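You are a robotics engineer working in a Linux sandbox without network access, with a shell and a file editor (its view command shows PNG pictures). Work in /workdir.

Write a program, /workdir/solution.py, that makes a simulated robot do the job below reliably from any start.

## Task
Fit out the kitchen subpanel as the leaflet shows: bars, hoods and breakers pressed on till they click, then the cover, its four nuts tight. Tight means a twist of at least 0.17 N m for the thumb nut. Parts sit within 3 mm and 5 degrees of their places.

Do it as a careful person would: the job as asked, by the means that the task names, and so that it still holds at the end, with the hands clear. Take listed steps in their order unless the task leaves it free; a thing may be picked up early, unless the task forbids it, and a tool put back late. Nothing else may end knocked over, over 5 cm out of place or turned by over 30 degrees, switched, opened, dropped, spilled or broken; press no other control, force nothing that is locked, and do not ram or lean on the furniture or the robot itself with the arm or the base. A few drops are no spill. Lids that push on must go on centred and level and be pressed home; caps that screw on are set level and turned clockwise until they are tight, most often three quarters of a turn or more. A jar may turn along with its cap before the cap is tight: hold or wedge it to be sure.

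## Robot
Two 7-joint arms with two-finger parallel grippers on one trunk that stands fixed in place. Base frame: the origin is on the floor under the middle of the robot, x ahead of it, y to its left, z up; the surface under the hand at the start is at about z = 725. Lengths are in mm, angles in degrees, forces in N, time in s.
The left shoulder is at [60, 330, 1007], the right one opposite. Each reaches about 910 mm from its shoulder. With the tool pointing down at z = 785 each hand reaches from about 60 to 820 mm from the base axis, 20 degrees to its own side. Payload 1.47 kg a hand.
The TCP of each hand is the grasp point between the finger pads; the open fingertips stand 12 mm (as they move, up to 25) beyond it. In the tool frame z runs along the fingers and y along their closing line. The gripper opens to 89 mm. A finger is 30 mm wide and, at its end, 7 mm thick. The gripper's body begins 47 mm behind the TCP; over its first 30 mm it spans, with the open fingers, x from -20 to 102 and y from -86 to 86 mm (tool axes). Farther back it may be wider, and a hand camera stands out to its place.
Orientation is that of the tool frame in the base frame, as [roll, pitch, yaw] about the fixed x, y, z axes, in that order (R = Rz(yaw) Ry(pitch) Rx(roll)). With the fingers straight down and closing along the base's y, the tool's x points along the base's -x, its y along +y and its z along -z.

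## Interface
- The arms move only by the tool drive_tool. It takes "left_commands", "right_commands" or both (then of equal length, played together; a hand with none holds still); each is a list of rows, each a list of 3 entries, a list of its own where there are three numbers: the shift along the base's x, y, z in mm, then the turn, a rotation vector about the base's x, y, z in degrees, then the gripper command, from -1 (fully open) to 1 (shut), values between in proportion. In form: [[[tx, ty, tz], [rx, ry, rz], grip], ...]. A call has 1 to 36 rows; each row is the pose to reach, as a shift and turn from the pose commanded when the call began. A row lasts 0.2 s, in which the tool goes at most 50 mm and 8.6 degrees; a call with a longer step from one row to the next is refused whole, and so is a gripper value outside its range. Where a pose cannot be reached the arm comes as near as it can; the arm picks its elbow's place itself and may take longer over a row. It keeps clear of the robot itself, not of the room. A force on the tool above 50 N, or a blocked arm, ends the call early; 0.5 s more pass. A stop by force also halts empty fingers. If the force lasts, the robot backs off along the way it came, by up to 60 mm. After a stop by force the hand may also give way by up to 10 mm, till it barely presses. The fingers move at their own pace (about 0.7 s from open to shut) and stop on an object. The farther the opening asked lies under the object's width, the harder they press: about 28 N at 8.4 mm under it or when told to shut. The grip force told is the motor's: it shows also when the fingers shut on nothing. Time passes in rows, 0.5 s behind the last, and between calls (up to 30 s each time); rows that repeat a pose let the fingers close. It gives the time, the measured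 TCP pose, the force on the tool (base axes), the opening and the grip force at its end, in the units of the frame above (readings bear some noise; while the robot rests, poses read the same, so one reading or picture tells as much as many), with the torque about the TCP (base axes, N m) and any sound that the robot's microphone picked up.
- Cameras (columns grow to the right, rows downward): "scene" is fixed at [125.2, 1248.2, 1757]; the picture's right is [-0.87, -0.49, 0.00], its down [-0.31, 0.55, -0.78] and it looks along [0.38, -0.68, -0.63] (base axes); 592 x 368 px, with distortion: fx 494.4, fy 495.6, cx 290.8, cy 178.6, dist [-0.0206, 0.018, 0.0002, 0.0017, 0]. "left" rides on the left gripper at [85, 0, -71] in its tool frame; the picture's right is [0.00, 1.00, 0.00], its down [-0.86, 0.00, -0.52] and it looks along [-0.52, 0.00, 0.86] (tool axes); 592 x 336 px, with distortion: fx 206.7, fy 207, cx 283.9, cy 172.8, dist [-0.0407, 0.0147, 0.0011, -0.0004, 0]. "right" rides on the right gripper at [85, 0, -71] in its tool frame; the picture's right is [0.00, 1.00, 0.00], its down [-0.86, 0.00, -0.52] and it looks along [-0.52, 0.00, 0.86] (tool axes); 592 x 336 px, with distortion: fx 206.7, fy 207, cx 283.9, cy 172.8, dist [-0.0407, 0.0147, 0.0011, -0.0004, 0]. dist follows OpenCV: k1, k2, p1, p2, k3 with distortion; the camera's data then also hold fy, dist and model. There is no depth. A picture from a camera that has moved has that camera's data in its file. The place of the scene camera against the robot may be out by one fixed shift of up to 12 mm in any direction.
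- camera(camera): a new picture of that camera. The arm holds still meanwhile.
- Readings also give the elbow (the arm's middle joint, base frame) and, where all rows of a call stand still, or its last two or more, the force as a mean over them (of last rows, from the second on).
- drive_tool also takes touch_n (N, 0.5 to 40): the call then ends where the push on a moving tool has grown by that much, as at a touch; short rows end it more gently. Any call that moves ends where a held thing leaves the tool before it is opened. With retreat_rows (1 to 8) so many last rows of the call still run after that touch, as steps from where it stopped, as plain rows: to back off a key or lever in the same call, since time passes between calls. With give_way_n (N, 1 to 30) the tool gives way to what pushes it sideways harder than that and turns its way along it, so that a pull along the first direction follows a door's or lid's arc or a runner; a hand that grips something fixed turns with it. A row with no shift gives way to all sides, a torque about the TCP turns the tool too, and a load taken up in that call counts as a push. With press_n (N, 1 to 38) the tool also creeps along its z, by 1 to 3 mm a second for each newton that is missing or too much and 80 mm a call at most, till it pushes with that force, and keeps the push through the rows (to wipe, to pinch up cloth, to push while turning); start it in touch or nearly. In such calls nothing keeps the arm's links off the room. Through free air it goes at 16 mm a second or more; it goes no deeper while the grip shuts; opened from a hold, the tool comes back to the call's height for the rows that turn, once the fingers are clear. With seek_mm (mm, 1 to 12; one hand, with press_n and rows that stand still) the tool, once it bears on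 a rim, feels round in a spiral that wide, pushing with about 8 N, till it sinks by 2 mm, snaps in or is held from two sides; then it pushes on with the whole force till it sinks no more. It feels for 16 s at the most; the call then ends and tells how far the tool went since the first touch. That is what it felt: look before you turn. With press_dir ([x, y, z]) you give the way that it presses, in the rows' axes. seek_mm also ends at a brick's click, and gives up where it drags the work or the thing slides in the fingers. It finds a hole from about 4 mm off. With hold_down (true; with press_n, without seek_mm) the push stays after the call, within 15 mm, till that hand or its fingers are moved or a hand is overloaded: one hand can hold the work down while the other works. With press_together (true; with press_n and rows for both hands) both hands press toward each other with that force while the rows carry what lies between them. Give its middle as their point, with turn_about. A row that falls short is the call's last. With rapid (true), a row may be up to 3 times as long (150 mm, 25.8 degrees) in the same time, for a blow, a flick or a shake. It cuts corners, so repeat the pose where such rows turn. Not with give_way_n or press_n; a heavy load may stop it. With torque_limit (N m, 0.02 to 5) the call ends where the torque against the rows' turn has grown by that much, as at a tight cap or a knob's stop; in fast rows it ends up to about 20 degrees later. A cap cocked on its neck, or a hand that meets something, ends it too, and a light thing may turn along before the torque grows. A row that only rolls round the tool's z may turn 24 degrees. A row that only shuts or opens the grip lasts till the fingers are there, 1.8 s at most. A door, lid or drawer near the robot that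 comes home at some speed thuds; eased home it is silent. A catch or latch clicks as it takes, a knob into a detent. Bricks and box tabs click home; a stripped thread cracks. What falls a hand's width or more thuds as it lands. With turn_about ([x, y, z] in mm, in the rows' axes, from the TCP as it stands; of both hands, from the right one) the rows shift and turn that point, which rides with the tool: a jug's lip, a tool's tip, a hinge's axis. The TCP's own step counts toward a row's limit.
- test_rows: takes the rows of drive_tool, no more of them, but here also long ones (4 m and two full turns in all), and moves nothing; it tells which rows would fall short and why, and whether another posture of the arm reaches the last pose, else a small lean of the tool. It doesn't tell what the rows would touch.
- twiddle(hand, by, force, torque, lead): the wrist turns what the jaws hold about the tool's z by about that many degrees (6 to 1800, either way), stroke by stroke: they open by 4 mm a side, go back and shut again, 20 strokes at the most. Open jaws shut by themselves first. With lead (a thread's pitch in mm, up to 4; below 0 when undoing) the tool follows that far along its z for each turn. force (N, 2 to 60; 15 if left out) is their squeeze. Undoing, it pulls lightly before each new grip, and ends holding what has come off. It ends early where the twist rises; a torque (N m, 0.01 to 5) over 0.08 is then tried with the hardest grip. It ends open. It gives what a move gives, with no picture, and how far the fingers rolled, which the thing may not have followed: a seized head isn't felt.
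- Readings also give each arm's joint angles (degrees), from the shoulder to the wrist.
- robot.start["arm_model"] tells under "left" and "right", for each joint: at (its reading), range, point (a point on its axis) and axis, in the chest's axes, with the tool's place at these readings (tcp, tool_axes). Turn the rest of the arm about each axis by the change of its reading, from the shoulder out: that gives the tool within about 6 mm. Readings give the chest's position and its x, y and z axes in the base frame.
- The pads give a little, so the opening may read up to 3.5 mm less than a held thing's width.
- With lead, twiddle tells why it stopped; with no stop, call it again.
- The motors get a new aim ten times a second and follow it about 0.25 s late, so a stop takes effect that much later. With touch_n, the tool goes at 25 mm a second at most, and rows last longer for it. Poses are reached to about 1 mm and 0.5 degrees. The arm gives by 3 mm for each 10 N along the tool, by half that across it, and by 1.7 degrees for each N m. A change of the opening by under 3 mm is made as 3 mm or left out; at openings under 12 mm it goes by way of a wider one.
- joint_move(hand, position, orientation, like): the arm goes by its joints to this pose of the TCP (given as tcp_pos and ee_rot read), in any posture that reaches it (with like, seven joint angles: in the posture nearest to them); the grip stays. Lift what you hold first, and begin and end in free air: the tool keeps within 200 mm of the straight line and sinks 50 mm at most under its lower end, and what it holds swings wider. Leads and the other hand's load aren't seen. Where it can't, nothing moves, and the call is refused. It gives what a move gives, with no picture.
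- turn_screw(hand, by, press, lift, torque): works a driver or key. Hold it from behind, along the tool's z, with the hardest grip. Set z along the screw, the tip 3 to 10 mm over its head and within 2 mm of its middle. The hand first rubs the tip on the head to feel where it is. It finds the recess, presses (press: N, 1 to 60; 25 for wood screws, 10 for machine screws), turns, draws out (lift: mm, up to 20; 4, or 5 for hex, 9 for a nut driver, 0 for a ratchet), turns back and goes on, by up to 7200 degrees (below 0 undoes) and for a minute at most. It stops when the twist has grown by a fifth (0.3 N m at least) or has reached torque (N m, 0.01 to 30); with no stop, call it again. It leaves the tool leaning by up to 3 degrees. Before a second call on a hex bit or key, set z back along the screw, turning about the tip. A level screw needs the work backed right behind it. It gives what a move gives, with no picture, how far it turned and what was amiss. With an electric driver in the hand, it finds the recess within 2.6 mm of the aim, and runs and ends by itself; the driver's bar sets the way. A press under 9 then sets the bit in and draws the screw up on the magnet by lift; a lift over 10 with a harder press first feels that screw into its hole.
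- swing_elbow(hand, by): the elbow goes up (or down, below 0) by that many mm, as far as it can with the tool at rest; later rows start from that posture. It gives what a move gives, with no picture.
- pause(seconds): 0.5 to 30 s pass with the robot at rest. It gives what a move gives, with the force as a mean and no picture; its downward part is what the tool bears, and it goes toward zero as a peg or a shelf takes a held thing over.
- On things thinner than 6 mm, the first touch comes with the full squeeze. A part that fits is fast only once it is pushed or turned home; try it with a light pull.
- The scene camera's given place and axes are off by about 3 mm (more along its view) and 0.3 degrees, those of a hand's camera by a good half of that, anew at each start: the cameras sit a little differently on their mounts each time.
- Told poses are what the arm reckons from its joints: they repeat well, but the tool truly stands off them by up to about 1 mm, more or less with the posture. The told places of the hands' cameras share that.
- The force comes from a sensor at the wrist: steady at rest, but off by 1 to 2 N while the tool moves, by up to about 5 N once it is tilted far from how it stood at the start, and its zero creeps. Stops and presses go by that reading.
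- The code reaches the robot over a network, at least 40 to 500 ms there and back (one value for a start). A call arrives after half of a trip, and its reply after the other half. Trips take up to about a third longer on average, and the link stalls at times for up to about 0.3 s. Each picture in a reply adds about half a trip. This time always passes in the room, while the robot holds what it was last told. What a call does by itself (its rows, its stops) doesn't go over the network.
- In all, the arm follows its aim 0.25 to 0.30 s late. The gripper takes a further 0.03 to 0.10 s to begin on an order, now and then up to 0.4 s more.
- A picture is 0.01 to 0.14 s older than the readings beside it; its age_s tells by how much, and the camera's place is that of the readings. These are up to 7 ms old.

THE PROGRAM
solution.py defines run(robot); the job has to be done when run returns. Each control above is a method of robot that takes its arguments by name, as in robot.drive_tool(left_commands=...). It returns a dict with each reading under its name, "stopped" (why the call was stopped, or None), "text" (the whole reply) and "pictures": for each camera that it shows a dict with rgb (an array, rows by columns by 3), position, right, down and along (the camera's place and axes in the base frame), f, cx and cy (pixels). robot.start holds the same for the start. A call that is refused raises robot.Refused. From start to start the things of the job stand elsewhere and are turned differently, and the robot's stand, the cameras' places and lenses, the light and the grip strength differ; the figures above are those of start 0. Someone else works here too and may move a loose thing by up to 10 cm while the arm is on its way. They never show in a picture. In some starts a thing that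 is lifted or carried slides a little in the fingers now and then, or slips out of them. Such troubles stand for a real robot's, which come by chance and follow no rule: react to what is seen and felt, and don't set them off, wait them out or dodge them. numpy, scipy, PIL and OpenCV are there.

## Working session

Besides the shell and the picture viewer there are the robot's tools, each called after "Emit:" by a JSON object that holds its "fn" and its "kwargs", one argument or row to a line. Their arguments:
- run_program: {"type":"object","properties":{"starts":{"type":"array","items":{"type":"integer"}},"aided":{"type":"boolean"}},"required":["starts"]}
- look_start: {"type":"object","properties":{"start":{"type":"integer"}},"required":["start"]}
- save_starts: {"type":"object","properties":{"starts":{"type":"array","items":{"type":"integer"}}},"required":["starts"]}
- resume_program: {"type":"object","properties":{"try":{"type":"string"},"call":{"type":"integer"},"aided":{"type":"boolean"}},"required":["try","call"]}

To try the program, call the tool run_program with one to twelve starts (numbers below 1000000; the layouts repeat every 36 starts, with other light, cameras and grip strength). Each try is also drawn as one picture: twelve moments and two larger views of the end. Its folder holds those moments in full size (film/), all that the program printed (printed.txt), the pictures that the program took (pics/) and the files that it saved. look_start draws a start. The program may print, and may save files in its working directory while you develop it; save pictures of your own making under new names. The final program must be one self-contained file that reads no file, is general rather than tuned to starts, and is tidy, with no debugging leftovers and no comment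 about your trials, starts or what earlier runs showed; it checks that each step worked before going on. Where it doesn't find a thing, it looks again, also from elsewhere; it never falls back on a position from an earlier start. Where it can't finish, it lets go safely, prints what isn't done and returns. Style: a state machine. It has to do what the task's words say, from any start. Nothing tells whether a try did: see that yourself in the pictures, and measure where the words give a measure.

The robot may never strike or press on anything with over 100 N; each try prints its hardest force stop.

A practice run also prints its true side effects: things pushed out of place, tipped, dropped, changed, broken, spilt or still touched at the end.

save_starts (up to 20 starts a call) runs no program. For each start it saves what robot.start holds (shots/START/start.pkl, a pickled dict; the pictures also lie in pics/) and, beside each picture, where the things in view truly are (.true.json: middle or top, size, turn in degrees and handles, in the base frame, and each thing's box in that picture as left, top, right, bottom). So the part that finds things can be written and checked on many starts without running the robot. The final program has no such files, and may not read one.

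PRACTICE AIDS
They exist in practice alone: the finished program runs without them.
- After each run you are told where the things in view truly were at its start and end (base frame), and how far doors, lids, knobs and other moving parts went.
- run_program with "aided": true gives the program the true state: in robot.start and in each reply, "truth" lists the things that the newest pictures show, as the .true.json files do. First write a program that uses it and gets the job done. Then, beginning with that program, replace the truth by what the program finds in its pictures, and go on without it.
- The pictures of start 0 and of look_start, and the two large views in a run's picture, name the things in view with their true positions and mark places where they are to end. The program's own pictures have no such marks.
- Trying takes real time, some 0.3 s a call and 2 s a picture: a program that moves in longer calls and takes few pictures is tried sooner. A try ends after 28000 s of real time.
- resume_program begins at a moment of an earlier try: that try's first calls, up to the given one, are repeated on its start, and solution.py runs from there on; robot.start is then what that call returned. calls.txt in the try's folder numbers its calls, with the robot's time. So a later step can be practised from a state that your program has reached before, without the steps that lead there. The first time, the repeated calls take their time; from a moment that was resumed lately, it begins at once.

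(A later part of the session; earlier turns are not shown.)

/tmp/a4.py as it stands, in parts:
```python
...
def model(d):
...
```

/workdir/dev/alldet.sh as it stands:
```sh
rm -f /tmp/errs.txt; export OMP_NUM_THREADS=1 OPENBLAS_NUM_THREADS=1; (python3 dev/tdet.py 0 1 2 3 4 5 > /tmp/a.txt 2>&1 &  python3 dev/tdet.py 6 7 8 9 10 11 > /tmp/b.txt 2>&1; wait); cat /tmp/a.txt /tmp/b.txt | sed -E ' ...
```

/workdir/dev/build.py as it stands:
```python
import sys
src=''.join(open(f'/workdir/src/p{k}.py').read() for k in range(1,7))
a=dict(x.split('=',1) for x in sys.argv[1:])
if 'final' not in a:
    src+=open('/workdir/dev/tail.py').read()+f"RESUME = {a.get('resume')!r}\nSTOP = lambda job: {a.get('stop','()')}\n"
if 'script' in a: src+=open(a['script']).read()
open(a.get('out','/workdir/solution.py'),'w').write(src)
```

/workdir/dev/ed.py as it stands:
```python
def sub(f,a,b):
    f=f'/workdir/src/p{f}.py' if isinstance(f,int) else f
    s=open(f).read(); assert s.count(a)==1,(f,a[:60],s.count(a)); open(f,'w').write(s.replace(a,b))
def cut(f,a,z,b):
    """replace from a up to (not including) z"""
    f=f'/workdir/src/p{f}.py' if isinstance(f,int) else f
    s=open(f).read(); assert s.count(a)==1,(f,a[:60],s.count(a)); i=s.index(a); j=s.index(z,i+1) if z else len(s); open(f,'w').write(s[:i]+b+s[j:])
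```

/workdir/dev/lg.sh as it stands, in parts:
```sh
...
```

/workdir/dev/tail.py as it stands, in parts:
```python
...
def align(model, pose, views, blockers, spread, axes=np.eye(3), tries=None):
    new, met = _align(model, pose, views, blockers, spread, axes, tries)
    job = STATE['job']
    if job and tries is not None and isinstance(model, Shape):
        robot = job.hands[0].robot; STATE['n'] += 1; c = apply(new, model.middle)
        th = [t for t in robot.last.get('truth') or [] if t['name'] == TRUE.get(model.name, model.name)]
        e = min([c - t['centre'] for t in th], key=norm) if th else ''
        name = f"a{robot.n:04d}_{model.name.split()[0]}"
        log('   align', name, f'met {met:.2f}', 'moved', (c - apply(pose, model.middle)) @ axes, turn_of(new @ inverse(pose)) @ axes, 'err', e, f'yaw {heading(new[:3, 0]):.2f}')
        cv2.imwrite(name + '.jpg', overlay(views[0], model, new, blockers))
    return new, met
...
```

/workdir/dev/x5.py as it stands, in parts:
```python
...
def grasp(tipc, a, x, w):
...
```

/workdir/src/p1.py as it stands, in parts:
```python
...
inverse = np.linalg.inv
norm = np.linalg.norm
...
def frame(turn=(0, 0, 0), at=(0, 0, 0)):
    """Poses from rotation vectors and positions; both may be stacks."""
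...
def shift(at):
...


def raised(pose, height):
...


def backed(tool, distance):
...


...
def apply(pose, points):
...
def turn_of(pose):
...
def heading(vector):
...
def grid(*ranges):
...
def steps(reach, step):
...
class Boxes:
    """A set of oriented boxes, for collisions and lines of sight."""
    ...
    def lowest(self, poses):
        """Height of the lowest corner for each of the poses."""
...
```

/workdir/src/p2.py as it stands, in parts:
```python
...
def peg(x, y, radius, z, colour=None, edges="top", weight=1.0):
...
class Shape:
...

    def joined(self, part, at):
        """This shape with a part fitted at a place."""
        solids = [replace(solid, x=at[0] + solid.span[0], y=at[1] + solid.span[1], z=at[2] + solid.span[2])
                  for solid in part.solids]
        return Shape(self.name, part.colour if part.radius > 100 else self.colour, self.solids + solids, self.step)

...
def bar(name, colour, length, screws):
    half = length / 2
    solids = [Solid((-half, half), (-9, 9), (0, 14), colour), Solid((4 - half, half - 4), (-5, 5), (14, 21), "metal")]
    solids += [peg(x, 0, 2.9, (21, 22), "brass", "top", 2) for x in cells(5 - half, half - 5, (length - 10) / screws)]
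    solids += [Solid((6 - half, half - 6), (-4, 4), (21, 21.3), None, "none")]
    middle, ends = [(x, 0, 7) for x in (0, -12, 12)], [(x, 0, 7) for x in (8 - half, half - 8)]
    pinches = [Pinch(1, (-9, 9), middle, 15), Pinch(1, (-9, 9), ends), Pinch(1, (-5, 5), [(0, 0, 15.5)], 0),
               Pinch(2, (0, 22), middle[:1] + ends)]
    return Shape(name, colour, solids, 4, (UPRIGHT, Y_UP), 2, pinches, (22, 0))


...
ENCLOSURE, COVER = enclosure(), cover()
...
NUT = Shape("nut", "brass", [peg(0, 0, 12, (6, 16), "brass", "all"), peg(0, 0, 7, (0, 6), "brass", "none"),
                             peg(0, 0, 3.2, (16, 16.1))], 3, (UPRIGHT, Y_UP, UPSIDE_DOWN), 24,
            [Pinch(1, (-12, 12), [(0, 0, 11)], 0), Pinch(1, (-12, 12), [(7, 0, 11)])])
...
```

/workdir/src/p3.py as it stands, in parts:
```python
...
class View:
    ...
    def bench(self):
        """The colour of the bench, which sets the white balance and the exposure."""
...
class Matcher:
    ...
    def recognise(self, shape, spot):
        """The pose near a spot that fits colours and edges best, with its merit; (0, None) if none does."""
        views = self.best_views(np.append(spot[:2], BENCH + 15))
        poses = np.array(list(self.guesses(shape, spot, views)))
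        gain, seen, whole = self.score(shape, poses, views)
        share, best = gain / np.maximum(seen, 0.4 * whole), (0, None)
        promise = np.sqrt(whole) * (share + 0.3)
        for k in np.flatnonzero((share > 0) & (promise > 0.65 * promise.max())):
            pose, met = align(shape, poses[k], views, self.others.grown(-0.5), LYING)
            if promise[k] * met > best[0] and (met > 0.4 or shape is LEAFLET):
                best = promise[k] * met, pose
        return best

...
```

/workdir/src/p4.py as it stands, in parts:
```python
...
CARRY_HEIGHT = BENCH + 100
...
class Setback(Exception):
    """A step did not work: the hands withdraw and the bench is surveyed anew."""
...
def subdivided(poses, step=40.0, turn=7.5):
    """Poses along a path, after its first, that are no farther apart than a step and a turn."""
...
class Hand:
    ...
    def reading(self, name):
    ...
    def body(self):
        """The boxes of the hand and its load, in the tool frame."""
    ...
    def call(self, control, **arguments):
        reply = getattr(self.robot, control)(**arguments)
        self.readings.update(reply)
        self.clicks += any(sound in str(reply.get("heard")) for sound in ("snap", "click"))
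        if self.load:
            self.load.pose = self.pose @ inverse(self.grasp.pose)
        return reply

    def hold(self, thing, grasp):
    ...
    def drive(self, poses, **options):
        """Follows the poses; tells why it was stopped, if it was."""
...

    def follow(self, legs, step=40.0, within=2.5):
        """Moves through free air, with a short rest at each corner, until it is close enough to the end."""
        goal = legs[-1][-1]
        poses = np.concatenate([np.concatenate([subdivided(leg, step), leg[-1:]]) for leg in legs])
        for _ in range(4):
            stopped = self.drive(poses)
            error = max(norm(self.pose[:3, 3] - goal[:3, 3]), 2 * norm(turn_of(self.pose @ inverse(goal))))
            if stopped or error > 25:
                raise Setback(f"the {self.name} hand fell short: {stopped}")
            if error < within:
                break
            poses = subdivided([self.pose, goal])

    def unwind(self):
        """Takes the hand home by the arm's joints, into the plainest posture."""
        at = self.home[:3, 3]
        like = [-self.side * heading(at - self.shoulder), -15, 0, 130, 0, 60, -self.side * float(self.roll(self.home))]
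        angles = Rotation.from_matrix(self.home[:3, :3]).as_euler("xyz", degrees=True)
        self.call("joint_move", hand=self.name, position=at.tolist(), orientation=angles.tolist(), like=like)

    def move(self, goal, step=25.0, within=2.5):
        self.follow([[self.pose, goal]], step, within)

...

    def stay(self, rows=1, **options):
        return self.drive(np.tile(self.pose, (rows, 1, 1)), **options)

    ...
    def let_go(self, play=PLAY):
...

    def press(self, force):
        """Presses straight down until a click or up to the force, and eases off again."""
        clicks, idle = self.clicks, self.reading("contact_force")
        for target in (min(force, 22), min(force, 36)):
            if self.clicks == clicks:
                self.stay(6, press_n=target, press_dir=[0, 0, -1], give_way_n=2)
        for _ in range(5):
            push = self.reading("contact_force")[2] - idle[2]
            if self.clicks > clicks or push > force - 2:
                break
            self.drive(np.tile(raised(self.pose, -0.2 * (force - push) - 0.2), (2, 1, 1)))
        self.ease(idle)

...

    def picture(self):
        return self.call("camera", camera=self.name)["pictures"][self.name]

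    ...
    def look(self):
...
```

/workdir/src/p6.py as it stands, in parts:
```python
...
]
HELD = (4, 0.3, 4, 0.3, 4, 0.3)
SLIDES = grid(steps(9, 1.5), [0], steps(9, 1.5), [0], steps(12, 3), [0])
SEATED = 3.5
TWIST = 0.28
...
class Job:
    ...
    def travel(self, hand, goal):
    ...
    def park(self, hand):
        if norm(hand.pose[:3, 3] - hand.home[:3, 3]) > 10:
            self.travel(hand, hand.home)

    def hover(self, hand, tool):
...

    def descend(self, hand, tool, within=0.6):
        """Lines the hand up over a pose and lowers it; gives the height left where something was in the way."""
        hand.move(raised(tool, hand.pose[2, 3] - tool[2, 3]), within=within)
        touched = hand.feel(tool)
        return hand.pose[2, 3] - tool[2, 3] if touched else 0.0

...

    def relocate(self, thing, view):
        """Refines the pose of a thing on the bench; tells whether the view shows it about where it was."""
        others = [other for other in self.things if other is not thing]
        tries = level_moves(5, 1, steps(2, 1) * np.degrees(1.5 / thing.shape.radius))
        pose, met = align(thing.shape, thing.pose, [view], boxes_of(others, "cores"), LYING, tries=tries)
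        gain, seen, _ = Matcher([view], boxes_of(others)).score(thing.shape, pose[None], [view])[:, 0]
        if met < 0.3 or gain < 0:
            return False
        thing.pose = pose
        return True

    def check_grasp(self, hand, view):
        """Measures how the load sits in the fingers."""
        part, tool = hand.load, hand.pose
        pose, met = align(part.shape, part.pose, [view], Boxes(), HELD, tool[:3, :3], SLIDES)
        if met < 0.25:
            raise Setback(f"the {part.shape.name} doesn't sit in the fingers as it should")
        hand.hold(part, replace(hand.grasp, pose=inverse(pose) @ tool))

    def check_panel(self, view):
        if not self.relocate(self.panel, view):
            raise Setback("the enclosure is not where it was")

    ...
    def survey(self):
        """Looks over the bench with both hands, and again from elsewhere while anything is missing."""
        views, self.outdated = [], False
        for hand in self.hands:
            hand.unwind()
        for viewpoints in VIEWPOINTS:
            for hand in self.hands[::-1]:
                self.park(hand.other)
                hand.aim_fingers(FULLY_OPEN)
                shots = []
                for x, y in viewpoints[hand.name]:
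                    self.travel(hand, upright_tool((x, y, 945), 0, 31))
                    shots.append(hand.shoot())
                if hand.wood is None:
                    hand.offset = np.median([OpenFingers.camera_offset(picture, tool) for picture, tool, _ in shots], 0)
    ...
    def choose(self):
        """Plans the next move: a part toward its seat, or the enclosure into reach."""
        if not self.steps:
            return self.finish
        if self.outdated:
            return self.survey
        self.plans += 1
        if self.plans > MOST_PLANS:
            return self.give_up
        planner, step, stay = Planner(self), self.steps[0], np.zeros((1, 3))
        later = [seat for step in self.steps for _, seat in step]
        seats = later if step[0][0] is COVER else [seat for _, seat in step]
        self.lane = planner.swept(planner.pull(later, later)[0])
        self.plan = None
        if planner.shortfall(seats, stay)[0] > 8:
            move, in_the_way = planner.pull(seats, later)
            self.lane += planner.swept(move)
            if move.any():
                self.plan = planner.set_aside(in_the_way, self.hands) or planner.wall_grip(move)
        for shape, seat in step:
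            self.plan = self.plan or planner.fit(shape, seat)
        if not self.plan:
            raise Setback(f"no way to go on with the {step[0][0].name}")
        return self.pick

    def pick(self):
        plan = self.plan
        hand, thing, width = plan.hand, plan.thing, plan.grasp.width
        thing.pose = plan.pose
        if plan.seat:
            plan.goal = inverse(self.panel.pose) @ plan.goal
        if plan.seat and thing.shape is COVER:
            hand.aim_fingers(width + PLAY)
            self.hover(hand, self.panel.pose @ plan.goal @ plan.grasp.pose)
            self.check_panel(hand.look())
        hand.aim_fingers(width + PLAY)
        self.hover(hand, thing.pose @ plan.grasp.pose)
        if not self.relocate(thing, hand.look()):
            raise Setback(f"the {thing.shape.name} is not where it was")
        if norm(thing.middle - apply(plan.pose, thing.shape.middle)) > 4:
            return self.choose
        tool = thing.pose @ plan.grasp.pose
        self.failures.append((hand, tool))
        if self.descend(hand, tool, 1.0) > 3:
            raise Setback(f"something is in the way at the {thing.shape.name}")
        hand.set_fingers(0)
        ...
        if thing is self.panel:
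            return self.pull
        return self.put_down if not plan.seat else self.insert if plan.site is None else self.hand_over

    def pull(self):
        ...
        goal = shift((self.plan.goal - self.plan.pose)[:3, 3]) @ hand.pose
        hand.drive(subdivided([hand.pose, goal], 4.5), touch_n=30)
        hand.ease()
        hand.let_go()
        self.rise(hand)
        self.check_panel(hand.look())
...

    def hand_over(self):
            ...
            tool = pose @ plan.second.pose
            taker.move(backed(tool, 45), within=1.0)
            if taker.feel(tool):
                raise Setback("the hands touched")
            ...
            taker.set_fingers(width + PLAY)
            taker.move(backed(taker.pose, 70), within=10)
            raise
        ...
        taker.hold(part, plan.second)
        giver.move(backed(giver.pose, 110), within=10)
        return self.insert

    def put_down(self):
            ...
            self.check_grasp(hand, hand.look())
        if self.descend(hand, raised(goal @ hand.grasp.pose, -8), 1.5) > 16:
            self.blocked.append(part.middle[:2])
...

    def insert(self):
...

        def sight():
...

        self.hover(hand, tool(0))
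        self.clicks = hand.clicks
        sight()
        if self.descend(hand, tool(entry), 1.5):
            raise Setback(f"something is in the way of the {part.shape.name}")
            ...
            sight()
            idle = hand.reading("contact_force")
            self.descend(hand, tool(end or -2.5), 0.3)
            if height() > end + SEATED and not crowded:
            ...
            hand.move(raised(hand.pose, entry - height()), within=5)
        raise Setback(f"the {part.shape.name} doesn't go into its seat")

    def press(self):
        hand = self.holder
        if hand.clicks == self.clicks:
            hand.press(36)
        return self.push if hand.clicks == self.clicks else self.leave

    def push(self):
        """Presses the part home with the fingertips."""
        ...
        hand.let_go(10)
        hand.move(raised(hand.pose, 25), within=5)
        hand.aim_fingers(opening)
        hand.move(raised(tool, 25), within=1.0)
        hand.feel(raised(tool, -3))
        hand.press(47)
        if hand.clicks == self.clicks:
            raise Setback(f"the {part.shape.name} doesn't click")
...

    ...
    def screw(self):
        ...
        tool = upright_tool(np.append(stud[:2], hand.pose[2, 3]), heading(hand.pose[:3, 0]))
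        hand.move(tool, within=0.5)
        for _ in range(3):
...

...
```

```bash
cd /workdir; PYTHONPATH=dev python3 - <<'E'
from ed import *
sub(2,'solids += [peg(x, 0, 2.9, (21, 22), "brass", "top", 2) for x in','solids += [peg(x, 0, 2.9, (21, 22)) for x in')
sub(2,'''    def joined(self, part, at):''','''    def settled(self, pose):
        """The pose with the shape resting on the bench."""
        rest = self.rests[(self.rests[:, 2, :3] @ pose[2, :3]).argmax()]
        turn = pose @ inverse(rest)
        angle = heading(turn[:2, 0] + turn[1::-1, 1] * (1, -1))
        return frame(angle * Z, apply(pose, self.middle) * (X + Y)) @ rest

    def joined(self, part, at):''')
sub(3,'best = promise[k] * met, pose','best = promise[k] * met, shape.settled(pose)')
# hands
sub(4,'''        self.clicks += any(sound in str(reply.get("heard")) for sound in ("snap", "click"))
''','''        heard = str(reply.get("heard"))
        self.clicks += heard.count("snap") + heard.count("click") - heard.count("pop")
''')
cut(4,'    def follow(self','    def unwind','''    def follow(self, legs, step=40.0):
        """Moves through free air, with a rest at each corner and a short last step, on which the arm lands precisely."""
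        goal = legs[-1][-1]
        poses = np.concatenate([[self.pose]] + [np.concatenate([subdivided(leg, step), leg[-1:]]) for leg in legs])[:-1]
        stopped = self.drive(np.concatenate([poses[1:-1], subdivided(poses[-2:], 6, 1.5)[-2:]]))
        if stopped or norm(self.pose[:3, 3] - goal[:3, 3]) > 15 or norm(turn_of(self.pose @ inverse(goal))) > 5:
            raise Setback(f"the {self.name} hand fell short: {stopped}")

''')
cut(4,'    def move(self','    def stay','''    def move(self, goal):
        self.follow([[self.pose, goal]], 25.0)

    def feel(self, *path, force=4.0):
        """Moves slowly along the path, up to a touch; tells whether there was one."""
        return bool(self.drive(subdivided([self.pose, *path], 4.8), touch_n=force))

''')
cut(4,'    def press(self','    def picture','''    def bear(self, force, rows=5, **options):
        """Presses straight down with a force, giving way sideways."""
        return self.stay(rows, press_n=force, press_dir=[0, 0, -1], **(options or {"give_way_n": 1}))

    def press(self, force, clicks):
        """Presses down until there have been that many clicks or up to the force, and eases off again."""
        for target in (12, 22, 30, 38):
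            if self.clicks < clicks:
                self.bear(min(force, target))
        for _ in range(5):
            push = self.reading("contact_force")[2]
            if self.clicks >= clicks or push > force - 3:
                break
            self.drive(np.tile(raised(self.pose, -0.2 * (force - push) - 0.6), (2, 1, 1)))
        self.ease()

    def ease(self):
        """Lets a push on the work die away, slowly enough to give way sideways."""
        for target in np.arange(min(self.reading("contact_force")[2] - 9, 38), 3, -9):
            self.bear(float(target), 2)
        self.bear(1.5, 4)

''')
# job
sub(6,'''HELD = (4, 0.3, 4, 0.3, 4, 0.3)
SLIDES = grid(steps(9, 1.5), [0], steps(9, 1.5), [0], steps(12, 3), [0])
SEATED = 3.5''','''TAKEN = (3, 0.3, 0.5, 0.2, 0.3, 0.2), grid(steps(5, 1), [0], [0], [0], [0], [0])
CARRIED = (0.6, 0.3, 4, 0.2, 1.5, 0.2), grid([0], [0], np.arange(-3, 13), [0], steps(9, 1.5), [0])
SEATED = 5''')
sub(6,'''        if norm(hand.pose[:3, 3] - hand.home[:3, 3]) > 10:
            self.travel(hand, hand.home)
''','''        if norm(hand.pose[:3, 3] - hand.home[:3, 3]) > 20:
            self.travel(hand, hand.home)
            if np.abs(hand.reading("joint angles")).take([0, 2]).max() > 100:
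                hand.unwind()
''')
cut(6,'    def descend(self','    def relocate','''    def descend(self, hand, tool):
        """Lines the hand up over a pose and lowers it; gives the height left where something was in the way."""
        lined_up = raised(tool, max(hand.pose[2, 3] - tool[2, 3] - 3, 0))
        touched = hand.feel(lined_up, tool)
        return hand.pose[2, 3] - tool[2, 3] if touched else 0.0

    def rise(self, hand):
        height = CARRY_HEIGHT - hand.body.lowest(hand.pose)
        if height > 1:
            hand.move(raised(hand.pose, height))

''')
sub(6,'''        thing.pose = pose
        return True
''','''        thing.pose = thing.shape.settled(pose)
        return True
''')
cut(6,'    def check_grasp(self','    def check_panel','''    def check_grasp(self, hand, view, freedom=CARRIED):
        """Measures how the load sits in the fingers: off their middle when just taken, or slid down when carried."""
        part, tool = hand.load, hand.pose
        pose, met = align(part.shape, part.pose, [view], Boxes(), freedom[0], tool[:3, :3], freedom[1])
        if met < 0.25:
            raise Setback(f"the {part.shape.name} doesn't sit in the fingers as it should")
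        hand.hold(part, replace(hand.grasp, pose=inverse(pose) @ tool))

''')
sub(6,'''        self.plans += 1
''','''        for hand in self.hands:
            self.park(hand)
        self.plans += 1
''')
sub(6,'if self.descend(hand, tool, 1.0) > 3:','if self.descend(hand, tool) > 3:')
sub(6,'''            return self.pull
        return''','''            return self.pull
        self.check_grasp(hand, hand.look(), TAKEN)
        return''')
sub(6,'''        hand.drive(subdivided([hand.pose, goal], 4.5), touch_n=30)
        hand.ease()
''','''        hand.feel(goal, force=30)
        hand.stay(4, give_way_n=1)
''')
sub(6,'''            taker.move(backed(tool, 45), within=1.0)
            if taker.feel(tool):''','''            if taker.feel(backed(tool, 52), tool):''')
sub(6,'taker.move(backed(taker.pose, 70), within=10)','taker.move(backed(taker.pose, 70))')
sub(6,'''        giver.move(backed(giver.pose, 110), within=10)
''','''        self.check_grasp(taker, taker.look(), TAKEN)
        giver.move(backed(giver.pose, 110))
''')
sub(6,'''raised(goal @ hand.grasp.pose, -8), 1.5) > 16:''','''raised(goal @ hand.grasp.pose, -8)) > 18:''')
sub(6,'''        hand.ease()
        hand.let_go()
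        part.pose = shift((part.pose - goal)[:3, 3] * (X + Y)) @ goal''','''        hand.let_go()
        part.pose = part.shape.settled(part.pose)''')
sub(6,"self.clicks = hand.clicks\n        sight()\n        if self.descend(hand, tool(entry), 1.5):","self.clicks = hand.clicks + 1\n        sight()\n        if self.descend(hand, tool(entry)):")
cut(6,'''            idle = hand.reading("contact_force")
            self.descend''','        raise Setback(f"the {part.shape.name} doesn\'t go into','''            self.descend(hand, tool(end or -2.5))
            if height() > end + SEATED:
                hand.bear(6)
            if height() > end + SEATED and not crowded:
                hand.bear(10, seek_mm=4)
            if height() < end + SEATED:
                return self.screw if part.shape is NUT else self.lay if part.shape is COVER else self.push if crowded else self.press
            hand.move(raised(hand.pose, entry - height()))
''')
cut(6,'    def press(self):','    def push','''    def press(self):
        hand = self.holder
        hand.press(38, self.clicks)
        return self.push if hand.clicks < self.clicks else self.leave

''')
sub(6,'hand.move(raised(hand.pose, 25), within=5)','hand.move(raised(hand.pose, 25))')
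sub(6,'hand.move(raised(tool, 25), within=1.0)','hand.move(raised(tool, 25))')
sub(6,'''        hand.press(47)
        if hand.clicks == self.clicks:''','''        hand.press(47, self.clicks)
        if hand.clicks < self.clicks:''')
sub(6,'hand.move(tool, within=0.5)','hand.move(tool)')
sub('/workdir/dev/tail.py',"'err', e, f'yaw {heading(new[:3, 0]):.2f}')","'err', e if len(e) == 0 or model.name == 'enclosure' else e @ axes, f'yaw {heading(new[:3, 0]):.2f}', (lambda t: (t['yaw'], t['tilt']))(min(th, key=lambda t: norm(c - t['centre']))) if th else '')")
E
export OMP_NUM_THREADS=1 OPENBLAS_NUM_THREADS=1; bash dev/alldet.sh | cut -c1-150;  (python3 dev/sim.py  2 4 & python3 dev/sim.py 9 11; wait) 2>&1 | cut -c1-400; python3 dev/build.py
```

```text
0 11.8s enc 1.1/9/6 | leaflet [938.  192.8 856.4] 0.91 0.92 | neu 1.5/8/7 | gro 1.3/4/6 | gro 0.6/8/8 | gro 1.6/8/7 | cov 1.9/10/9 
1 11.3s enc 0.4/9/6 | leaflet [950.8 394.7 856.4] 0.92 0.92 | neu 2.0/8/7 | gro 2.8/9/8 | gro 2.5/8/6 | gro 2.3/7/5 | cov 2.8/10/8 
2 11.0s enc 0.6/9/6 | leaflet [930.3 176.6 856.3] 0.87 0.75 | neu 0.4/9/6 | gro 1.1/8/7 | gro 1.1/9/8 | gro 1.5/8/7 | cov 1.5/9/9 
3 12.1s enc 0.9/9/7 | leaflet [934.5 167.7 858.1] 0.89 0.92 | neu 0.5/9/7 | gro 1.3/8/7 | gro 0.8/8/8 | gro 1.1/8/7 | cov 1.1/10/9 
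4 12.7s enc 0.8/9/7 | leaflet [946.6 124.9 857.8] 0.90 0.82 | neu 0.6/4/7 | gro 1.0/8/7 | gro 0.8/7/8 | gro 1.6/8/7 | cov 1.4/9/9 
5 12.1s enc 0.1/9/6 | leaflet [933.5 177.  857.7] 0.91 0.75 | neu 0.8/9/7 | gro 1.3/9/7 | gro 1.7/8/7 | gro 1.8/9/6 | cov 1.0/10/9 
6 12.0s enc 0.6/9/7 | leaflet [930.8 264.  855.7] 0.93 0.76 | neu 0.7/9/6 | gro 1.3/9/7 | gro 0.8/8/8 | gro 1.0/9/7 | cov 2.1/10/9 
7 13.0s enc 0.8/9/7 | leaflet [938.3 338.7 855.9] 0.91 0.39 | neu 2.0/9/8 | gro 1.8/9/8 | gro 2.3/9/7 | gro 2.8/7/7 | cov 0.4/10/9 
8 10.8s enc 0.4/9/7 | leaflet [938.2 204.6 857.9] 0.91 0.78 | neu 1.0/9/6 | gro 0.9/9/7 | gro 0.8/8/7 | gro 1.3/8/6 | cov 1.2/10/9 
9 10.7s enc 1.0/9/6 | leaflet [970.8  57.6 856. ] 0.90 0.78 | neu 2.0/8/5 | gro 0.3/4/5 | gro 1.3/8/7 | gro 1.6/8/7 | cov 1.5/10/9 
10 10.9s enc 0.4/9/5 | leaflet [925.6 192.  856.2] 0.93 0.68 | neu 1.6/9/8 | gro 1.0/8/8 | gro 1.7/9/6 | gro 1.2/8/7 | cov 1.4/10/9 
11 11.2s enc 1.0/9/6 | leaflet [925.3 320.7 857.8] 0.91 0.85 | neu 0.4/4/6 | gro 0.8/1/7 | gro 0.1/9/7 | gro 0.4/8/7 | cov 1.8/10/9 
2 10s NB>r12 [gbl9] GB>r14 [nl4] [el1[-60.  40.]] Hl6 Hl9 DB>r8 GFB>r11 GFB>r12 SB>r11 SB>r18 SB>r11 SB>r13 [el1[-40.  10.]] Cl3 Nl8 Nl8 Nl8 Nr7
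9 11s [gbl7] [nbr24] [el1[-80. -10.]] NB>r12 GBl5 Hl4 Hl6 DB>r11 GFB>r10 GFB>r11 SB>r11 SB>r18 SB>r11 SB>r13 [nr4] [nl5] [er1[-20. -50.]] Cl3 Nl7 Nr10 Nl8 Nl9
4 7s [gbl6] [el1[-50.  20.]] NBl7 [gbl18] GB>r14 Hl4 Hl6 DB>r12 GFB>r11 GFB>r9 SB>r11 SB>r18 SB>r11 [sbr12] SB>r11 [er1[-50. -30.]] Cl2 Nl7 Nr9 Nr7 Nl9
11 6s NBl6 GBl8 Hl4 [hr9] Hl5 DB>r7 GFB>r11 GFB>r9 SB>r11 SB>r18 SB>r11 [sbr12] SB>r11 [el1[-20.   0.]] Cl3 Nl7 Nl9 Nl8 Nl9
```

Emit:
{"fn": "run_program", "kwargs": {
  "starts": [0,7,13,16],
  "aided": true
}}

```text
start 0: the program ran to its end; ended at 1281 s after 669 calls; force stops 1, the hardest at 50 N; side effects: none; picture: runs/015_start0/film.png
truly, at the start (base frame, mm): subpanel enclosure middle [675.0, 187.0, 764.0], turned -96.0 degrees; panel cover middle [687.0, 593.0, 739.0], turned 83.0 degrees; neutral bar middle [486.0, 90.0, 734.0], turned -106.0 degrees; ground bar middle [504.0, 284.0, 736.0], turned -89.0 degrees; lug hood middle [490.0, 489.0, 734.0], turned -96.0 degrees; lug hood middle [580.0, -51.0, 734.0], turned -47.0 degrees; double breaker middle [464.0, -88.0, 750.0], turned -1.0 degrees; ground fault breaker middle [599.0, -120.0, 737.0], turned -56.0 degrees; single breaker middle [583.0, -315.0, 737.0], turned -45.0 degrees; single breaker middle [506.0, -208.0, 737.0], turned 123.0 degrees; ground fault breaker middle [856.0, -110.0, 737.0], turned -131.0 degrees; single breaker middle [744.0, -118.0, 737.0], turned 51.0 degrees; single breaker middle [706.0, -306.0, 737.0], turned -112.0 degrees; thumb nut middle [471.0, 369.0, 733.0], turned 62.0 degrees; thumb nut middle [519.0, 203.0, 733.0], turned -52.0 degrees; thumb nut middle [451.0, 240.0, 733.0], turned 57.0 degrees
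truly, at the end (base frame, mm): 
81 Setback in pick: the fingers missed the hood
113 Setback in insert: the left hand fell short: stopped in row 9 (left hand): the held thing left the tool; the commanded pose is now the measured one
322 Setback in put_down: the left hand fell short: stopped in row 4 (left hand): the held thing left the tool; the commanded pose is now the measured one
418 Setback in put_down: something lies where the hood was to go
450 Setback in pick: the hood doesn't sit in the fingers as it should
504 Setback in insert: the hood doesn't go into its seat
558 Setback in insert: the hood doesn't go into its seat
612 Setback in insert: the hood doesn't go into its seat
666 Setback in insert: the hood doesn't go into its seat
668 Not done: hood, double breaker, ground fault breaker, ground fault breaker, single breaker, single breaker, single breaker, single breaker, cover, nut
left: 13 t 1281.2 real 1685

start 7: the program ran to its end; ended at 1839 s after 682 calls; force stops 0; side effects: none; picture: runs/015_start7/film.png
truly, at the start (base frame, mm): subpanel enclosure middle [663.0, 324.0, 764.0], turned -84.0 degrees; panel cover middle [594.0, 646.0, 739.0], turned 1.0 degrees; neutral bar middle [463.0, 88.0, 734.0], turned -91.0 degrees; ground bar middle [438.0, 343.0, 734.0], turned 94.0 degrees; lug hood middle [473.0, 438.0, 734.0], turned 58.0 degrees; lug hood middle [422.0, -9.0, 734.0], turned -91.0 degrees; double breaker middle [478.0, -208.0, 750.0], turned -53.0 degrees; ground fault breaker middle [574.0, 42.0, 737.0], turned -51.0 degrees; single breaker middle [675.0, -91.0, 737.0], turned 126.0 degrees; single breaker middle [846.0, 33.0, 737.0], turned -128.0 degrees; ground fault breaker middle [737.0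, 108.0, 737.0], turned 137.0 degrees; single breaker middle [460.0, -101.0, 737.0], turned 172.0 degrees; single breaker middle [574.0, -37.0, 737.0], turned -174.0 degrees; thumb nut middle [500.0, 381.0, 733.0], turned -44.0 degrees; thumb nut middle [442.0, 273.0, 733.0], turned 140.0 degrees; thumb nut middle [510.0, 176.0, 733.0], turned -176.0 degrees
truly, at the end (base frame, mm): subpanel enclosure middle [647.0, 334.0, 764.0], turned -85.0 degrees; panel cover middle [648.0, 334.0, 802.0], turned -85.0 degrees; double breaker middle [608.0, 384.0, 775.0], turned -85.0 degrees; single breaker middle [620.0, 245.0, 775.0], turned -85.0 degrees; single breaker middle [622.0, 219.0, 775.0], turned -85.0 degrees; ground fault breaker middle [618.0, 270.0, 775.0], turned -85.0 degrees; single breaker middle [615.0, 295.0, 775.0], turned -85.0 degrees; thumb nut middle [723.0, 484.0, 798.0], turned -68.0 degrees; thumb nut middle [547.0, 470.0, 798.0], turned -174.0 degrees; thumb nut middle [747.0, 199.0, 798.0], turned 90.0 degrees
145 Setback in hand_over: the right hand fell short: stopped in row 5 (right hand): the held thing left the tool; the commanded pose is now the measured o
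419 Setback in insert: the left hand fell short: stopped in row 6 (left hand): the held thing left the tool; the commanded pose is now the measured one
452 Setback in pick: the cover doesn't sit in the fingers as it should
489 Setback in pick: the cover doesn't sit in the fingers as it should
542 Setback in pick: the nut doesn't sit in the fingers as it should
633 Setback in pick: the nut doesn't sit in the fingers as it should
682 The subpanel is fitted out.
left: 0 t 1839.1 real 2536

start 13: the program ran to its end; ended at 426 s after 225 calls; force stops 0; side effects: none; picture: runs/015_start13/film.png
truly, at the start (base frame, mm): subpanel enclosure middle [688.0, 121.0, 764.0], turned -90.0 degrees; panel cover middle [611.0, 503.0, 739.0], turned -145.0 degrees; neutral bar middle [534.0, 16.0, 736.0], turned -99.0 degrees; ground bar middle [530.0, 207.0, 736.0], turned -106.0 degrees; lug hood middle [401.0, -76.0, 734.0], turned 92.0 degrees; lug hood middle [544.0, -73.0, 734.0], turned 24.0 degrees; double breaker middle [891.0, -275.0, 750.0], turned -32.0 degrees; ground fault breaker middle [408.0, 3.0, 737.0], turned -113.0 degrees; single breaker middle [582.0, -366.0, 737.0], turned 119.0 degrees; single breaker middle [773.0, -240.0, 737.0], turned 82.0 degrees; ground fault breaker middle [660.0, -107.0, 737.0], turned 65.0 degrees; single breaker middle [464.0, -211.0, 737.0], turned -31.0 degrees; single breaker middle [587.0, -269.0, 737.0], turned -151.0 degrees; thumb nut middle [455.0, 256.0, 733.0], turned 7.0 degrees; thumb nut middle [450.0, 168.0, 733.0], turned 2.0 degrees; thumb nut middle [469.0, -88.0, 733.0], turned 171.0 degrees
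truly, at the end (base frame, mm): subpanel enclosure middle [667.0, 160.0, 764.0], turned -93.0 degrees; panel cover middle [611.0, 503.0, 739.0], turned -145.0 degrees; neutral bar middle [723.0, 213.0, 770.0], turned -93.0 degrees; ground bar middle [530.0, 207.0, 736.0], turned -106.0 degrees; lug hood middle [401.0, -76.0, 734.0], turned 92.0 degrees; lug hood middle [544.0, -73.0, 734.0], turned 24.0 degrees; double breaker middle [891.0, -275.0, 750.0], turned -32.0 degrees; ground fault breaker middle [408.0, 3.0, 737.0], turned -113.0 degrees; single breaker middle [464.0, -211.0, 737.0], turned -31.0 degrees; thumb nut middle [455.0, 256.0, 733.0], turned 7.0 degrees; thumb nut middle [416.0, 166.0, 733.0], turned 15.0 degrees
81 Setback in choose: no way to go on with the ground bar
105 Setback in choose: no way to go on with the ground bar
129 Setback in choose: no way to go on with the ground bar
153 Setback in choose: no way to go on with the ground bar
177 Setback in choose: no way to go on with the ground bar
201 Setback in choose: no way to go on with the ground bar
225 Setback in choose: no way to go on with the ground bar
225 Not done: ground bar, hood, hood, double breaker, ground fault breaker, ground fault breaker, single breaker, single breaker, single breaker, single b
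left: 15 t 426.0 real 499

start 16: the program ran to its end; ended at 393 s after 225 calls; force stops 0; side effects: none; picture: runs/015_start16/film.png
truly, at the start (base frame, mm): subpanel enclosure middle [676.0, 225.0, 764.0], turned -86.0 degrees; panel cover middle [607.0, 611.0, 739.0], turned 116.0 degrees; neutral bar middle [499.0, 17.0, 734.0], turned 167.0 degrees; ground bar middle [519.0, 302.0, 734.0], turned 111.0 degrees; lug hood middle [504.0, 78.0, 734.0], turned -32.0 degrees; lug hood middle [439.0, -51.0, 734.0], turned 77.0 degrees; double breaker middle [681.0, -278.0, 750.0], turned 12.0 degrees; ground fault breaker middle [618.0, -173.0, 737.0], turned -152.0 degrees; single breaker middle [492.0, -148.0, 737.0], turned 70.0 degrees; single breaker middle [836.0, -45.0, 737.0], turned -119.0 degrees; ground fault breaker middle [650.0, -32.0, 737.0], turned -24.0 degrees; single breaker middle [459.0, -311.0, 737.0], turned 63.0 degrees; single breaker middle [791.0, -175.0, 737.0], turned -63.0 degrees; thumb nut middle [505.0, 385.0, 733.0], turned -174.0 degrees; thumb nut middle [474.0, 207.0, 733.0], turned -156.0 degrees; thumb nut middle [524.0, 225.0, 733.0], turned 77.0 degrees
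truly, at the end (base frame, mm): subpanel enclosure middle [676.0, 225.0, 764.0], turned -86.0 degrees; panel cover middle [607.0, 611.0, 739.0], turned 116.0 degrees; neutral bar middle [725.0, 283.0, 770.0], turned 93.0 degrees; ground bar middle [519.0, 302.0, 734.0], turned 111.0 degrees; lug hood middle [504.0, 78.0, 734.0], turned -32.0 degrees; lug hood middle [439.0, -51.0, 734.0], turned 77.0 degrees; double breaker middle [681.0, -278.0, 750.0], turned 12.0 degrees; ground fault breaker middle [618.0, -173.0, 737.0], turned -152.0 degrees; single breaker middle [492.0, -148.0, 737.0], turned 70.0 degrees; single breaker middle [836.0, -45.0, 737.0], turned -119.0 degrees; ground fault breaker middle [650.0, -32.0, 737.0], turned -24.0 degrees; single breaker middle [459.0, -311.0, 737.0], turned 63.0 degrees; single breaker middle [791.0, -175.0, 737.0], turned -63.0 degrees; thumb nut middle [481.0, 428.0, 733.0], turned 168.0 degrees; thumb nut middle [474.0, 207.0, 733.0], turned -156.0 degrees; thumb nut middle [440.0, 128.0, 733.0], turned 36.0 degrees
75 Setback in pick: the nut doesn't sit in the fingers as it should
105 Setback in choose: no way to go on with the ground bar
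129 Setback in choose: no way to go on with the ground bar
153 Setback in choose: no way to go on with the ground bar
177 Setback in choose: no way to go on with the ground bar
201 Setback in choose: no way to go on with the ground bar
225 Setback in choose: no way to go on with the ground bar
225 Not done: ground bar, hood, hood, double breaker, ground fault breaker, ground fault breaker, single breaker, single breaker, single breaker, single b
left: 15 t 393.3 real 460
```

View /workdir/runs/015_start7/film.png

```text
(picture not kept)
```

```bash
cd /workdir; bash dev/lg.sh 015_start7 444 700 | grep -v -E 'joint0|== [0-9]+ (choose|leave|recover)' | awk '/== [0-9]+ survey/{s=1} /^\[\(/{s=0; next} !s' | grep -v -E ' drive([0-9]+) \[[^]]*\] F \[[^]]*\] o [0-9.]+ $' | cut -c1-330
```

```text
PLAN cover left cost 2.6 w14 at [595.3 665.5 755. ] tilt 0 up [0. 0. 1.] -> (0, 0, 65) [661.2 336.3 820. ] tilt 0 up [0. 0. 1.]
== 445 pick
 align a0447_enclosure met 0.52 moved [0.2 -1.3 0.6] [-0. -0. -0.1] err [-0. -0.1 3.1] yaw -85.36 (-85.0, 0)
 align a0449_cover met 0.98 moved [-0.1 -0.1 0.3] [0. -0. -0.1] err [-0.6 -0.1 0.3] yaw 0.59 (1.0, 0)
450 t862 l drive20 {T4.0} [595.3 664.8 755.4] F [0.4 0.3 0.1] o 25.7 
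 align a0452_cover met 0.21 moved [-0.4 -0.2 0.9] [0.3 0. 0.1] err [-1.1 2.9 0.9] yaw 0.53 (1.0, 0)
!! Setback in pick: the cover doesn't sit in the fingers as it should
== 454 put_down
456 t875 l drive25 {T4.0} [627.7 -19.8 855.4] F [0.1 0.1 -4.5] o 13.9 
457 t877 l drive1 [626.9 -20.4 854.1] F [0.1 0.4 0.4] o 25.7 heard: thud
PLAN cover left cost 2.4 w14 at [629.6 -15.2 755. ] tilt 0 up [0. 0. 1.] -> (0, 0, 65) [661.3 336.4 820. ] tilt 0 up [0. 0. 1.]
== 482 pick
 align a0484_enclosure met 0.51 moved [0.5 -1. 0.7] [-0. -0. -0.1] err [0.3 0.2 3.2] yaw -85.36 (-85.0, 0)
 align a0486_cover met 0.99 moved [1. -2.1 0.4] [0. -0. -0.3] err [0.4 0.1 0.4] yaw -29.77 (-30.0, 0)
487 t929 l drive20 {T4.0} [630.3 -17.9 755.4] F [0.2 0.3 0.4] o 25.7 
 align a0489_cover met 0.23 moved [-0.3 -0.3 0.6] [0.2 0.1 0. ] err [0.1 1.7 0.6] yaw -29.80 (-30.0, 0)
!! Setback in pick: the cover doesn't sit in the fingers as it should
== 491 put_down
493 t935 l drive24 {T4.0} [629.4 -19.6 855.2] F [0.4 0.6 -4.6] o 13.9 
494 t936 l drive1 [629.7 -20.1 855.2] F [0.3 0.6 0.1] o 25.7 heard: thud
PLAN cover left cost 2.4 w14 at [630.3 -14.8 755. ] tilt 0 up [0. 0. 1.] -> (0, 0, 65) [661.2 336.5 820. ] tilt 0 up [0. 0. 1.]
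== 519 pick
 align a0521_enclosure met 0.52 moved [0.4 -1.2 0.7] [-0. -0. -0.1] err [0.2 0.1 3.2] yaw -85.36 (-85.0, 0)
 align a0523_cover met 0.97 moved [1.3 -2.1 0.7] [0. -0. -0.3] err [0.4 0.6 0.7] yaw -29.81 (-30.0, 0)
524 t988 l drive21 {T4.0} [631.3 -17.6 754.7] F [0.2 0.2 0.3] o 26.4 
 align a0526_cover met 0.26 moved [-0.5 -0.3 0.8] [0.2 0. 0. ] err [-0.2 1.3 0.8] yaw -29.83 (-30.0, 0)
== 526 insert
 align a0528_cover met 0.40 moved [0. -0.2 2.2] [-0.1 0.2 -0. ] err [-0.8 2. -3.5] yaw -84.90 (-85.0, 1)
529 t996 l drive3 {T4.0} [659.8 334.5 842.2] F [0. 0.4 -4.8] o 13.9 
 align a0530_cover met 0.31 moved [0.1 0.3 6. ] [-0.2 -0.2 0. ] err [-0.2 2.4 2.8] yaw -85.51 (-85.0, 0)
531 t998 l drive4 {T4.0} [659.9 334.9 836.8] F [0.5 0.5 -3.4] o 13.9 TOUCH3
532 t1000 l drive5 {P6 G1} [659.8 334.6 834. ] F [-2.2 -0.8 -0.8] o 13.9 
533 t1003 l drive5 {P10 S4} [659.1 335.6 824.1] F [0.5 0.1 -1.7] o 13.9 went: [-0.7, 1.3, -9.7] | STOP: it sank and bears again, or is held from two sides; the commanded pose is now the measured one
== 533 lay
PLAN nut left cost 7.5 w24 at [508.8 177.8 753.9] tilt 0 up [0. 0. 1.] -> (-143, -88, 67) [547.9 469.5 820.9] tilt 0 up [0. 0. 1.]
== 537 pick
 align a0539_nut met 0.68 moved [0.7 -1.1 -0.3] [0. -0. 0.] err [-0.5 0.6 -0.3] yaw -3.75 (-176.0, 0)
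540 t1018 l drive21 {T4.0} [509.4 176.8 753.5] F [0.6 0.3 0.2] o 35.5 
 align a0542_nut met 0.16 moved [-0.3 -0. -0. ] [0. -0. 0.] err [-0.8 0.4 -0. ] yaw -3.75 (-176.0, 0)
!! Setback in pick: the nut doesn't sit in the fingers as it should
== 544 put_down
546 t1029 l drive23 {T4.0} [486.3 146.8 752.9] F [0.5 0.4 0.4] o 24.7 TOUCH23
PLAN nut left cost 7.1 w24 at [485.6 148.4 753.9] tilt 0 up [0. 0. 1.] -> (-143, -88, 67) [547.9 469.9 820.9] tilt 0 up [0. 0. 1.]
== 573 pick
 align a0575_nut met 0.67 moved [0.2 -1.9 -0.4] [0. -0. 0.] err [-1.2 0.5 -0.4] yaw -23.59 (158.0, 0)
576 t1080 l drive18 {T4.0} [485.9 147.2 754. ] F [0.2 0.7 0.1] o 36.0 
 align a0578_nut met 0.62 moved [0.1 -0.1 0.2] [-0. 0.1 0. ] err [-0.9 0.9 0.2] yaw -23.59 (158.0, 0)
== 578 insert
 align a0580_nut met 0.63 moved [-0.4 -0.1 0.3] [-0. 1.5 0. ] err [-1. 0. 0.3] yaw 19.71 (-159.0, 0)
 align a0580_enclosure met 0.47 moved [-0.9 0.3 -0.6] [0. -0. 0.2] err [-0.5 0.9 6.9] yaw -85.09 (-85.0, 0)
581 t1088 l drive4 {T4.0} [547.3 470. 839.3] F [0. 0.3 -0.4] o 24.7 
 align a0582_nut met 0.75 moved [-0.3 -0.2 0.9] [-0. 0.5 0. ] err [-1.9 0.1 1.3] yaw 19.71 (-159.0, 2)
 align a0582_enclosure met 0.51 moved [0. -0.2 -0.6] [0. -0. 0.2] err [-0.5 0.8 6.9] yaw -84.93 (-85.0, 0)
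583 t1090 l drive5 {T4.0} [547.4 470. 825.6] F [0. 0.1 0.6] o 24.7 TOUCH5
== 583 screw
586 t1157 l twidd0 {'by': 1800, 'lead': 1.0, 'torque': 0.28} [547.2 469.9 823.2] F [0.1 0.5 0.1] o 37.9 fingers rolled: 1060.0 | strokes: 7
587 t1217 l twidd0 {'by': 1800, 'lead': 1.0, 'torque': 0.28} [547.6 469.6 822.4] F [0.3 0.5 -0.2] o 37.7 fingers rolled: 940.0 | strokes: 6
588 t1250 l twidd0 {'by': 1800, 'lead': 1.0, 'torque': 0.28} [546.7 469.5 822.4] F [0.1 0.7 0.2] o 37.2 fingers rolled: 183.0 | strokes: 4 | stopped: the twist at the wrist rose to the torque asked for
PLAN nut left cost 9.5 w24 at [394.9 122.4 753.9] tilt 0 up [0. 0. 1.] -> (143, 88, 67) [746.8 200.1 820.9] tilt 0 up [0. 0. 1.]
== 591 pick
 align a0593_nut met 0.76 moved [0.1 -1.9 -0.3] [0. -0. -0.] err [-47. -152.4 -0.3] yaw 151.25 (140.0, 0)
594 t1262 l drive20 {T4.0} [395.4 120.7 753.1] F [0.3 0.6 0.2] o 37.7 
 align a0596_nut met 0.60 moved [-0. -0.1 0.2] [-0. 0.1 0. ] err [32. 156.2 0.4] yaw 151.25 (140.0, 0)
== 596 insert
 align a0598_nut met 0.77 moved [-0.4 -0.2 0.7] [-0. 1.5 0. ] err [274. 135. -100.6] yaw 169.75 (-44.0, 0)
 align a0598_enclosure met 0.72 moved [1.7 -1. -1.5] [-0. -0. -0.3] err [1.2 -0.3 6. ] yaw -85.22 (-85.0, 0)
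599 t1273 l drive4 {T4.0} [749.2 199.1 840.1] F [0.4 0.6 -0.1] o 24.5 
 align a0600_nut met 0.81 moved [-0.4 0.1 -0.1] [0. 0.7 -0. ] err [273.4 135.5 -93.4] yaw 169.76 (-44.0, 0)
 align a0600_enclosure met 0.66 moved [0. 0.3 -1. ] [-0. 0. -0.] err [1.2 0. 6.5] yaw -85.24 (-85.0, 0)
601 t1275 l drive5 {T4.0} [748.5 198.5 830.4] F [0.5 0.2 -0.3] o 24.5 TOUCH5
602 t1277 l drive5 {P6 G1} [748.6 199.4 824. ] F [0.8 1. 2.6] o 23.3 
== 602 screw
605 t1339 l twidd0 {'by': 1800, 'lead': 1.0, 'torque': 0.28} [746.9 199.7 820.4] F [0.5 0.4 -0.5] o 35.3 fingers rolled: 1070.0 | strokes: 7
606 t1408 l twidd0 {'by': 1800, 'lead': 1.0, 'torque': 0.28} [746.1 200.5 818.3] F [-0.1 0.4 -0.2] o 35.3 fingers rolled: 1080.0 | strokes: 7
607 t1428 l twidd0 {'by': 1800, 'lead': 1.0, 'torque': 0.28} [746.2 199.8 817.8] F [0.1 0.2 -0.2] o 35.3 fingers rolled: 10.0 | strokes: 2 | stopped: the twist at the wrist rose to the torque asked for
PLAN nut left cost 7.9 w24 at [440.8 274.8 753.9] tilt 0 up [0. 0. 1.] -> (143, -88, 67) [572.4 184.2 820.9] tilt 0 up [0. 0. 1.]
== 610 pick
 align a0612_nut met 0.73 moved [0.4 -1.7 -0.3] [-0. -0. -0.] err [-0.8 0.1 -0.3] yaw 166.72 (140.0, 0)
613 t1442 l drive20 {T4.0} [440.5 273.1 753.9] F [0.3 0.2 -0.1] o 35.3 
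 align a0615_nut met 0.73 moved [0.2 0.1 0.3] [0. 0.1 0. ] err [-0.6 0.2 0.3] yaw 166.72 (143.0, 0)
== 615 insert
 align a0617_nut met 0.82 moved [-0.4 0. 0.8] [0. 1.3 0. ] err [-1.2 0.1 1.4] yaw 169.42 (146.0, 0)
 align a0617_enclosure met 0.48 moved [-0.7 -0.6 0.7] [-0. 0. -0.1] err [0.5 -0.6 8.2] yaw -85.38 (-85.0, 0)
618 t1451 l drive4 {T4.0} [571.3 184.3 839.6] F [0.3 0.5 -0.9] o 23.3 
 align a0619_nut met 0.67 moved [-0.2 0.3 -0. ] [0. 0.3 -0. ] err [-0.9 0.1 1.5] yaw 170.03 (147.0, 2)
 align a0619_enclosure met 0.44 moved [0.2 -0.4 1. ] [-0. 0. -0.1] err [0.6 -1. 8.5] yaw -85.46 (-85.0, 0)
620 t1453 l drive5 {T4.0} [571.1 184.7 829.6] F [0.3 0.7 -0.5] o 23.3 TOUCH5
621 t1454 l drive5 {P6 G1} [570.5 185. 825.4] F [0.1 1.7 4.3] o 23.3 
== 621 screw
624 t1520 l twidd0 {'by': 1800, 'lead': 1.0, 'torque': 0.28} [571.2 184.8 821.3] F [0.3 0.5 0. ] o 35.3 fingers rolled: 1100.0 | strokes: 7
625 t1598 l twidd0 {'by': 1800, 'lead': 1.0, 'torque': 0.28} [571.6 185.1 819.4] F [0.7 0.2 0. ] o 35.3 fingers rolled: 1043.0 | strokes: 8 | stopped: the twist at the wrist rose to the torque asked for
PLAN nut left cost 8.6 w24 at [499. 382.1 753.9] tilt 0 up [0. 0. 1.] -> (-143, 88, 67) [724. 482.5 820.9] tilt 0 up [0. 0. 1.]
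== 628 pick
 align a0630_nut met 0.80 moved [-0.7 -0.8 -0.2] [0. -0. -0.] err [-1.6 0.3 -0.2] yaw 24.84 (-44.0, 0)
631 t1613 l drive20 {T4.0} [498.9 381.4 753.6] F [0.8 0.4 -0.4] o 35.3 
 align a0633_nut met 0.00 moved [0. 0. 0.] [0. 0. 0.] err [-1.7 -0.1 0. ] yaw 24.84 (-44.0, 0)
!! Setback in pick: the nut doesn't sit in the fingers as it should
== 635 put_down
637 t1623 l drive23 {T4.0} [466.8 386.9 752.8] F [0.2 0.5 0.8] o 23.3 TOUCH23
PLAN nut left cost 7.8 w24 at [467.2 387.8 753.9] tilt 0 up [0. 0. 1.] -> (-143, 88, 67) [723.2 484.3 820.9] tilt 0 up [0. 0. 1.]
== 664 pick
 align a0666_nut met 0.72 moved [-0.7 -0.1 -0.3] [0. -0. 0.] err [-1.5 0.7 -0.3] yaw 12.03 (-68.0, 0)
667 t1671 l drive18 {T4.0} [465.8 388. 753.8] F [0.4 0.6 -0.3] o 35.5 
 align a0669_nut met 0.59 moved [-0.4 -0.1 0.2] [-0. 0.1 0. ] err [-1. 0.1 0.2] yaw 12.03 (-67.0, 0)
== 669 insert
 align a0671_nut met 0.78 moved [-0.5 0.1 0.6] [0. 1.5 -0. ] err [-1. -1. 1.8] yaw 19.43 (-59.0, 0)
 align a0671_enclosure met 0.78 moved [0.3 0. -1.5] [0. -0. 0.1] err [0.6 0.6 6. ] yaw -85.21 (-85.0, 0)
672 t1679 l drive3 {T4.0} [724.7 484.1 840.6] F [0.5 0.1 -0.3] o 24.5 
 align a0673_nut met 0.77 moved [-0.3 -0.2 1.4] [-0. 0.4 0. ] err [-1.1 -0.8 1.3] yaw 19.85 (-59.0, 2)
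 align a0673_enclosure met 0.75 moved [-0.1 0.5 -1.7] [0. 0. 0.] err [0.5 1.1 5.8] yaw -85.18 (-85.0, 0)
674 t1681 l drive5 {T4.0} [724.1 485.8 830.2] F [0.2 0.3 -0.2] o 24.5 TOUCH4
675 t1682 l drive5 {P6 G1} [722.9 485.1 825. ] F [0.8 -1. -1.2] o 24.0 
== 675 screw
678 t1746 l twidd0 {'by': 1800, 'lead': 1.0, 'torque': 0.28} [722.3 484.1 823.5] F [0.5 0. 0. ] o 36.5 fingers rolled: 1060.0 | strokes: 7
679 t1815 l twidd0 {'by': 1800, 'lead': 1.0, 'torque': 0.28} [721.5 484.4 822.9] F [0.3 0.3 -0.1] o 35.3 fingers rolled: 1090.0 | strokes: 7
680 t1835 l twidd0 {'by': 1800, 'lead': 1.0, 'torque': 0.28} [722.2 484.5 822.9] F [0.7 0.5 0. ] o 35.3 fingers rolled: 21.0 | strokes: 2 | stopped: the twist at the wrist rose to the torque asked for
== 681 finish
!! The subpanel is fitted out.
```

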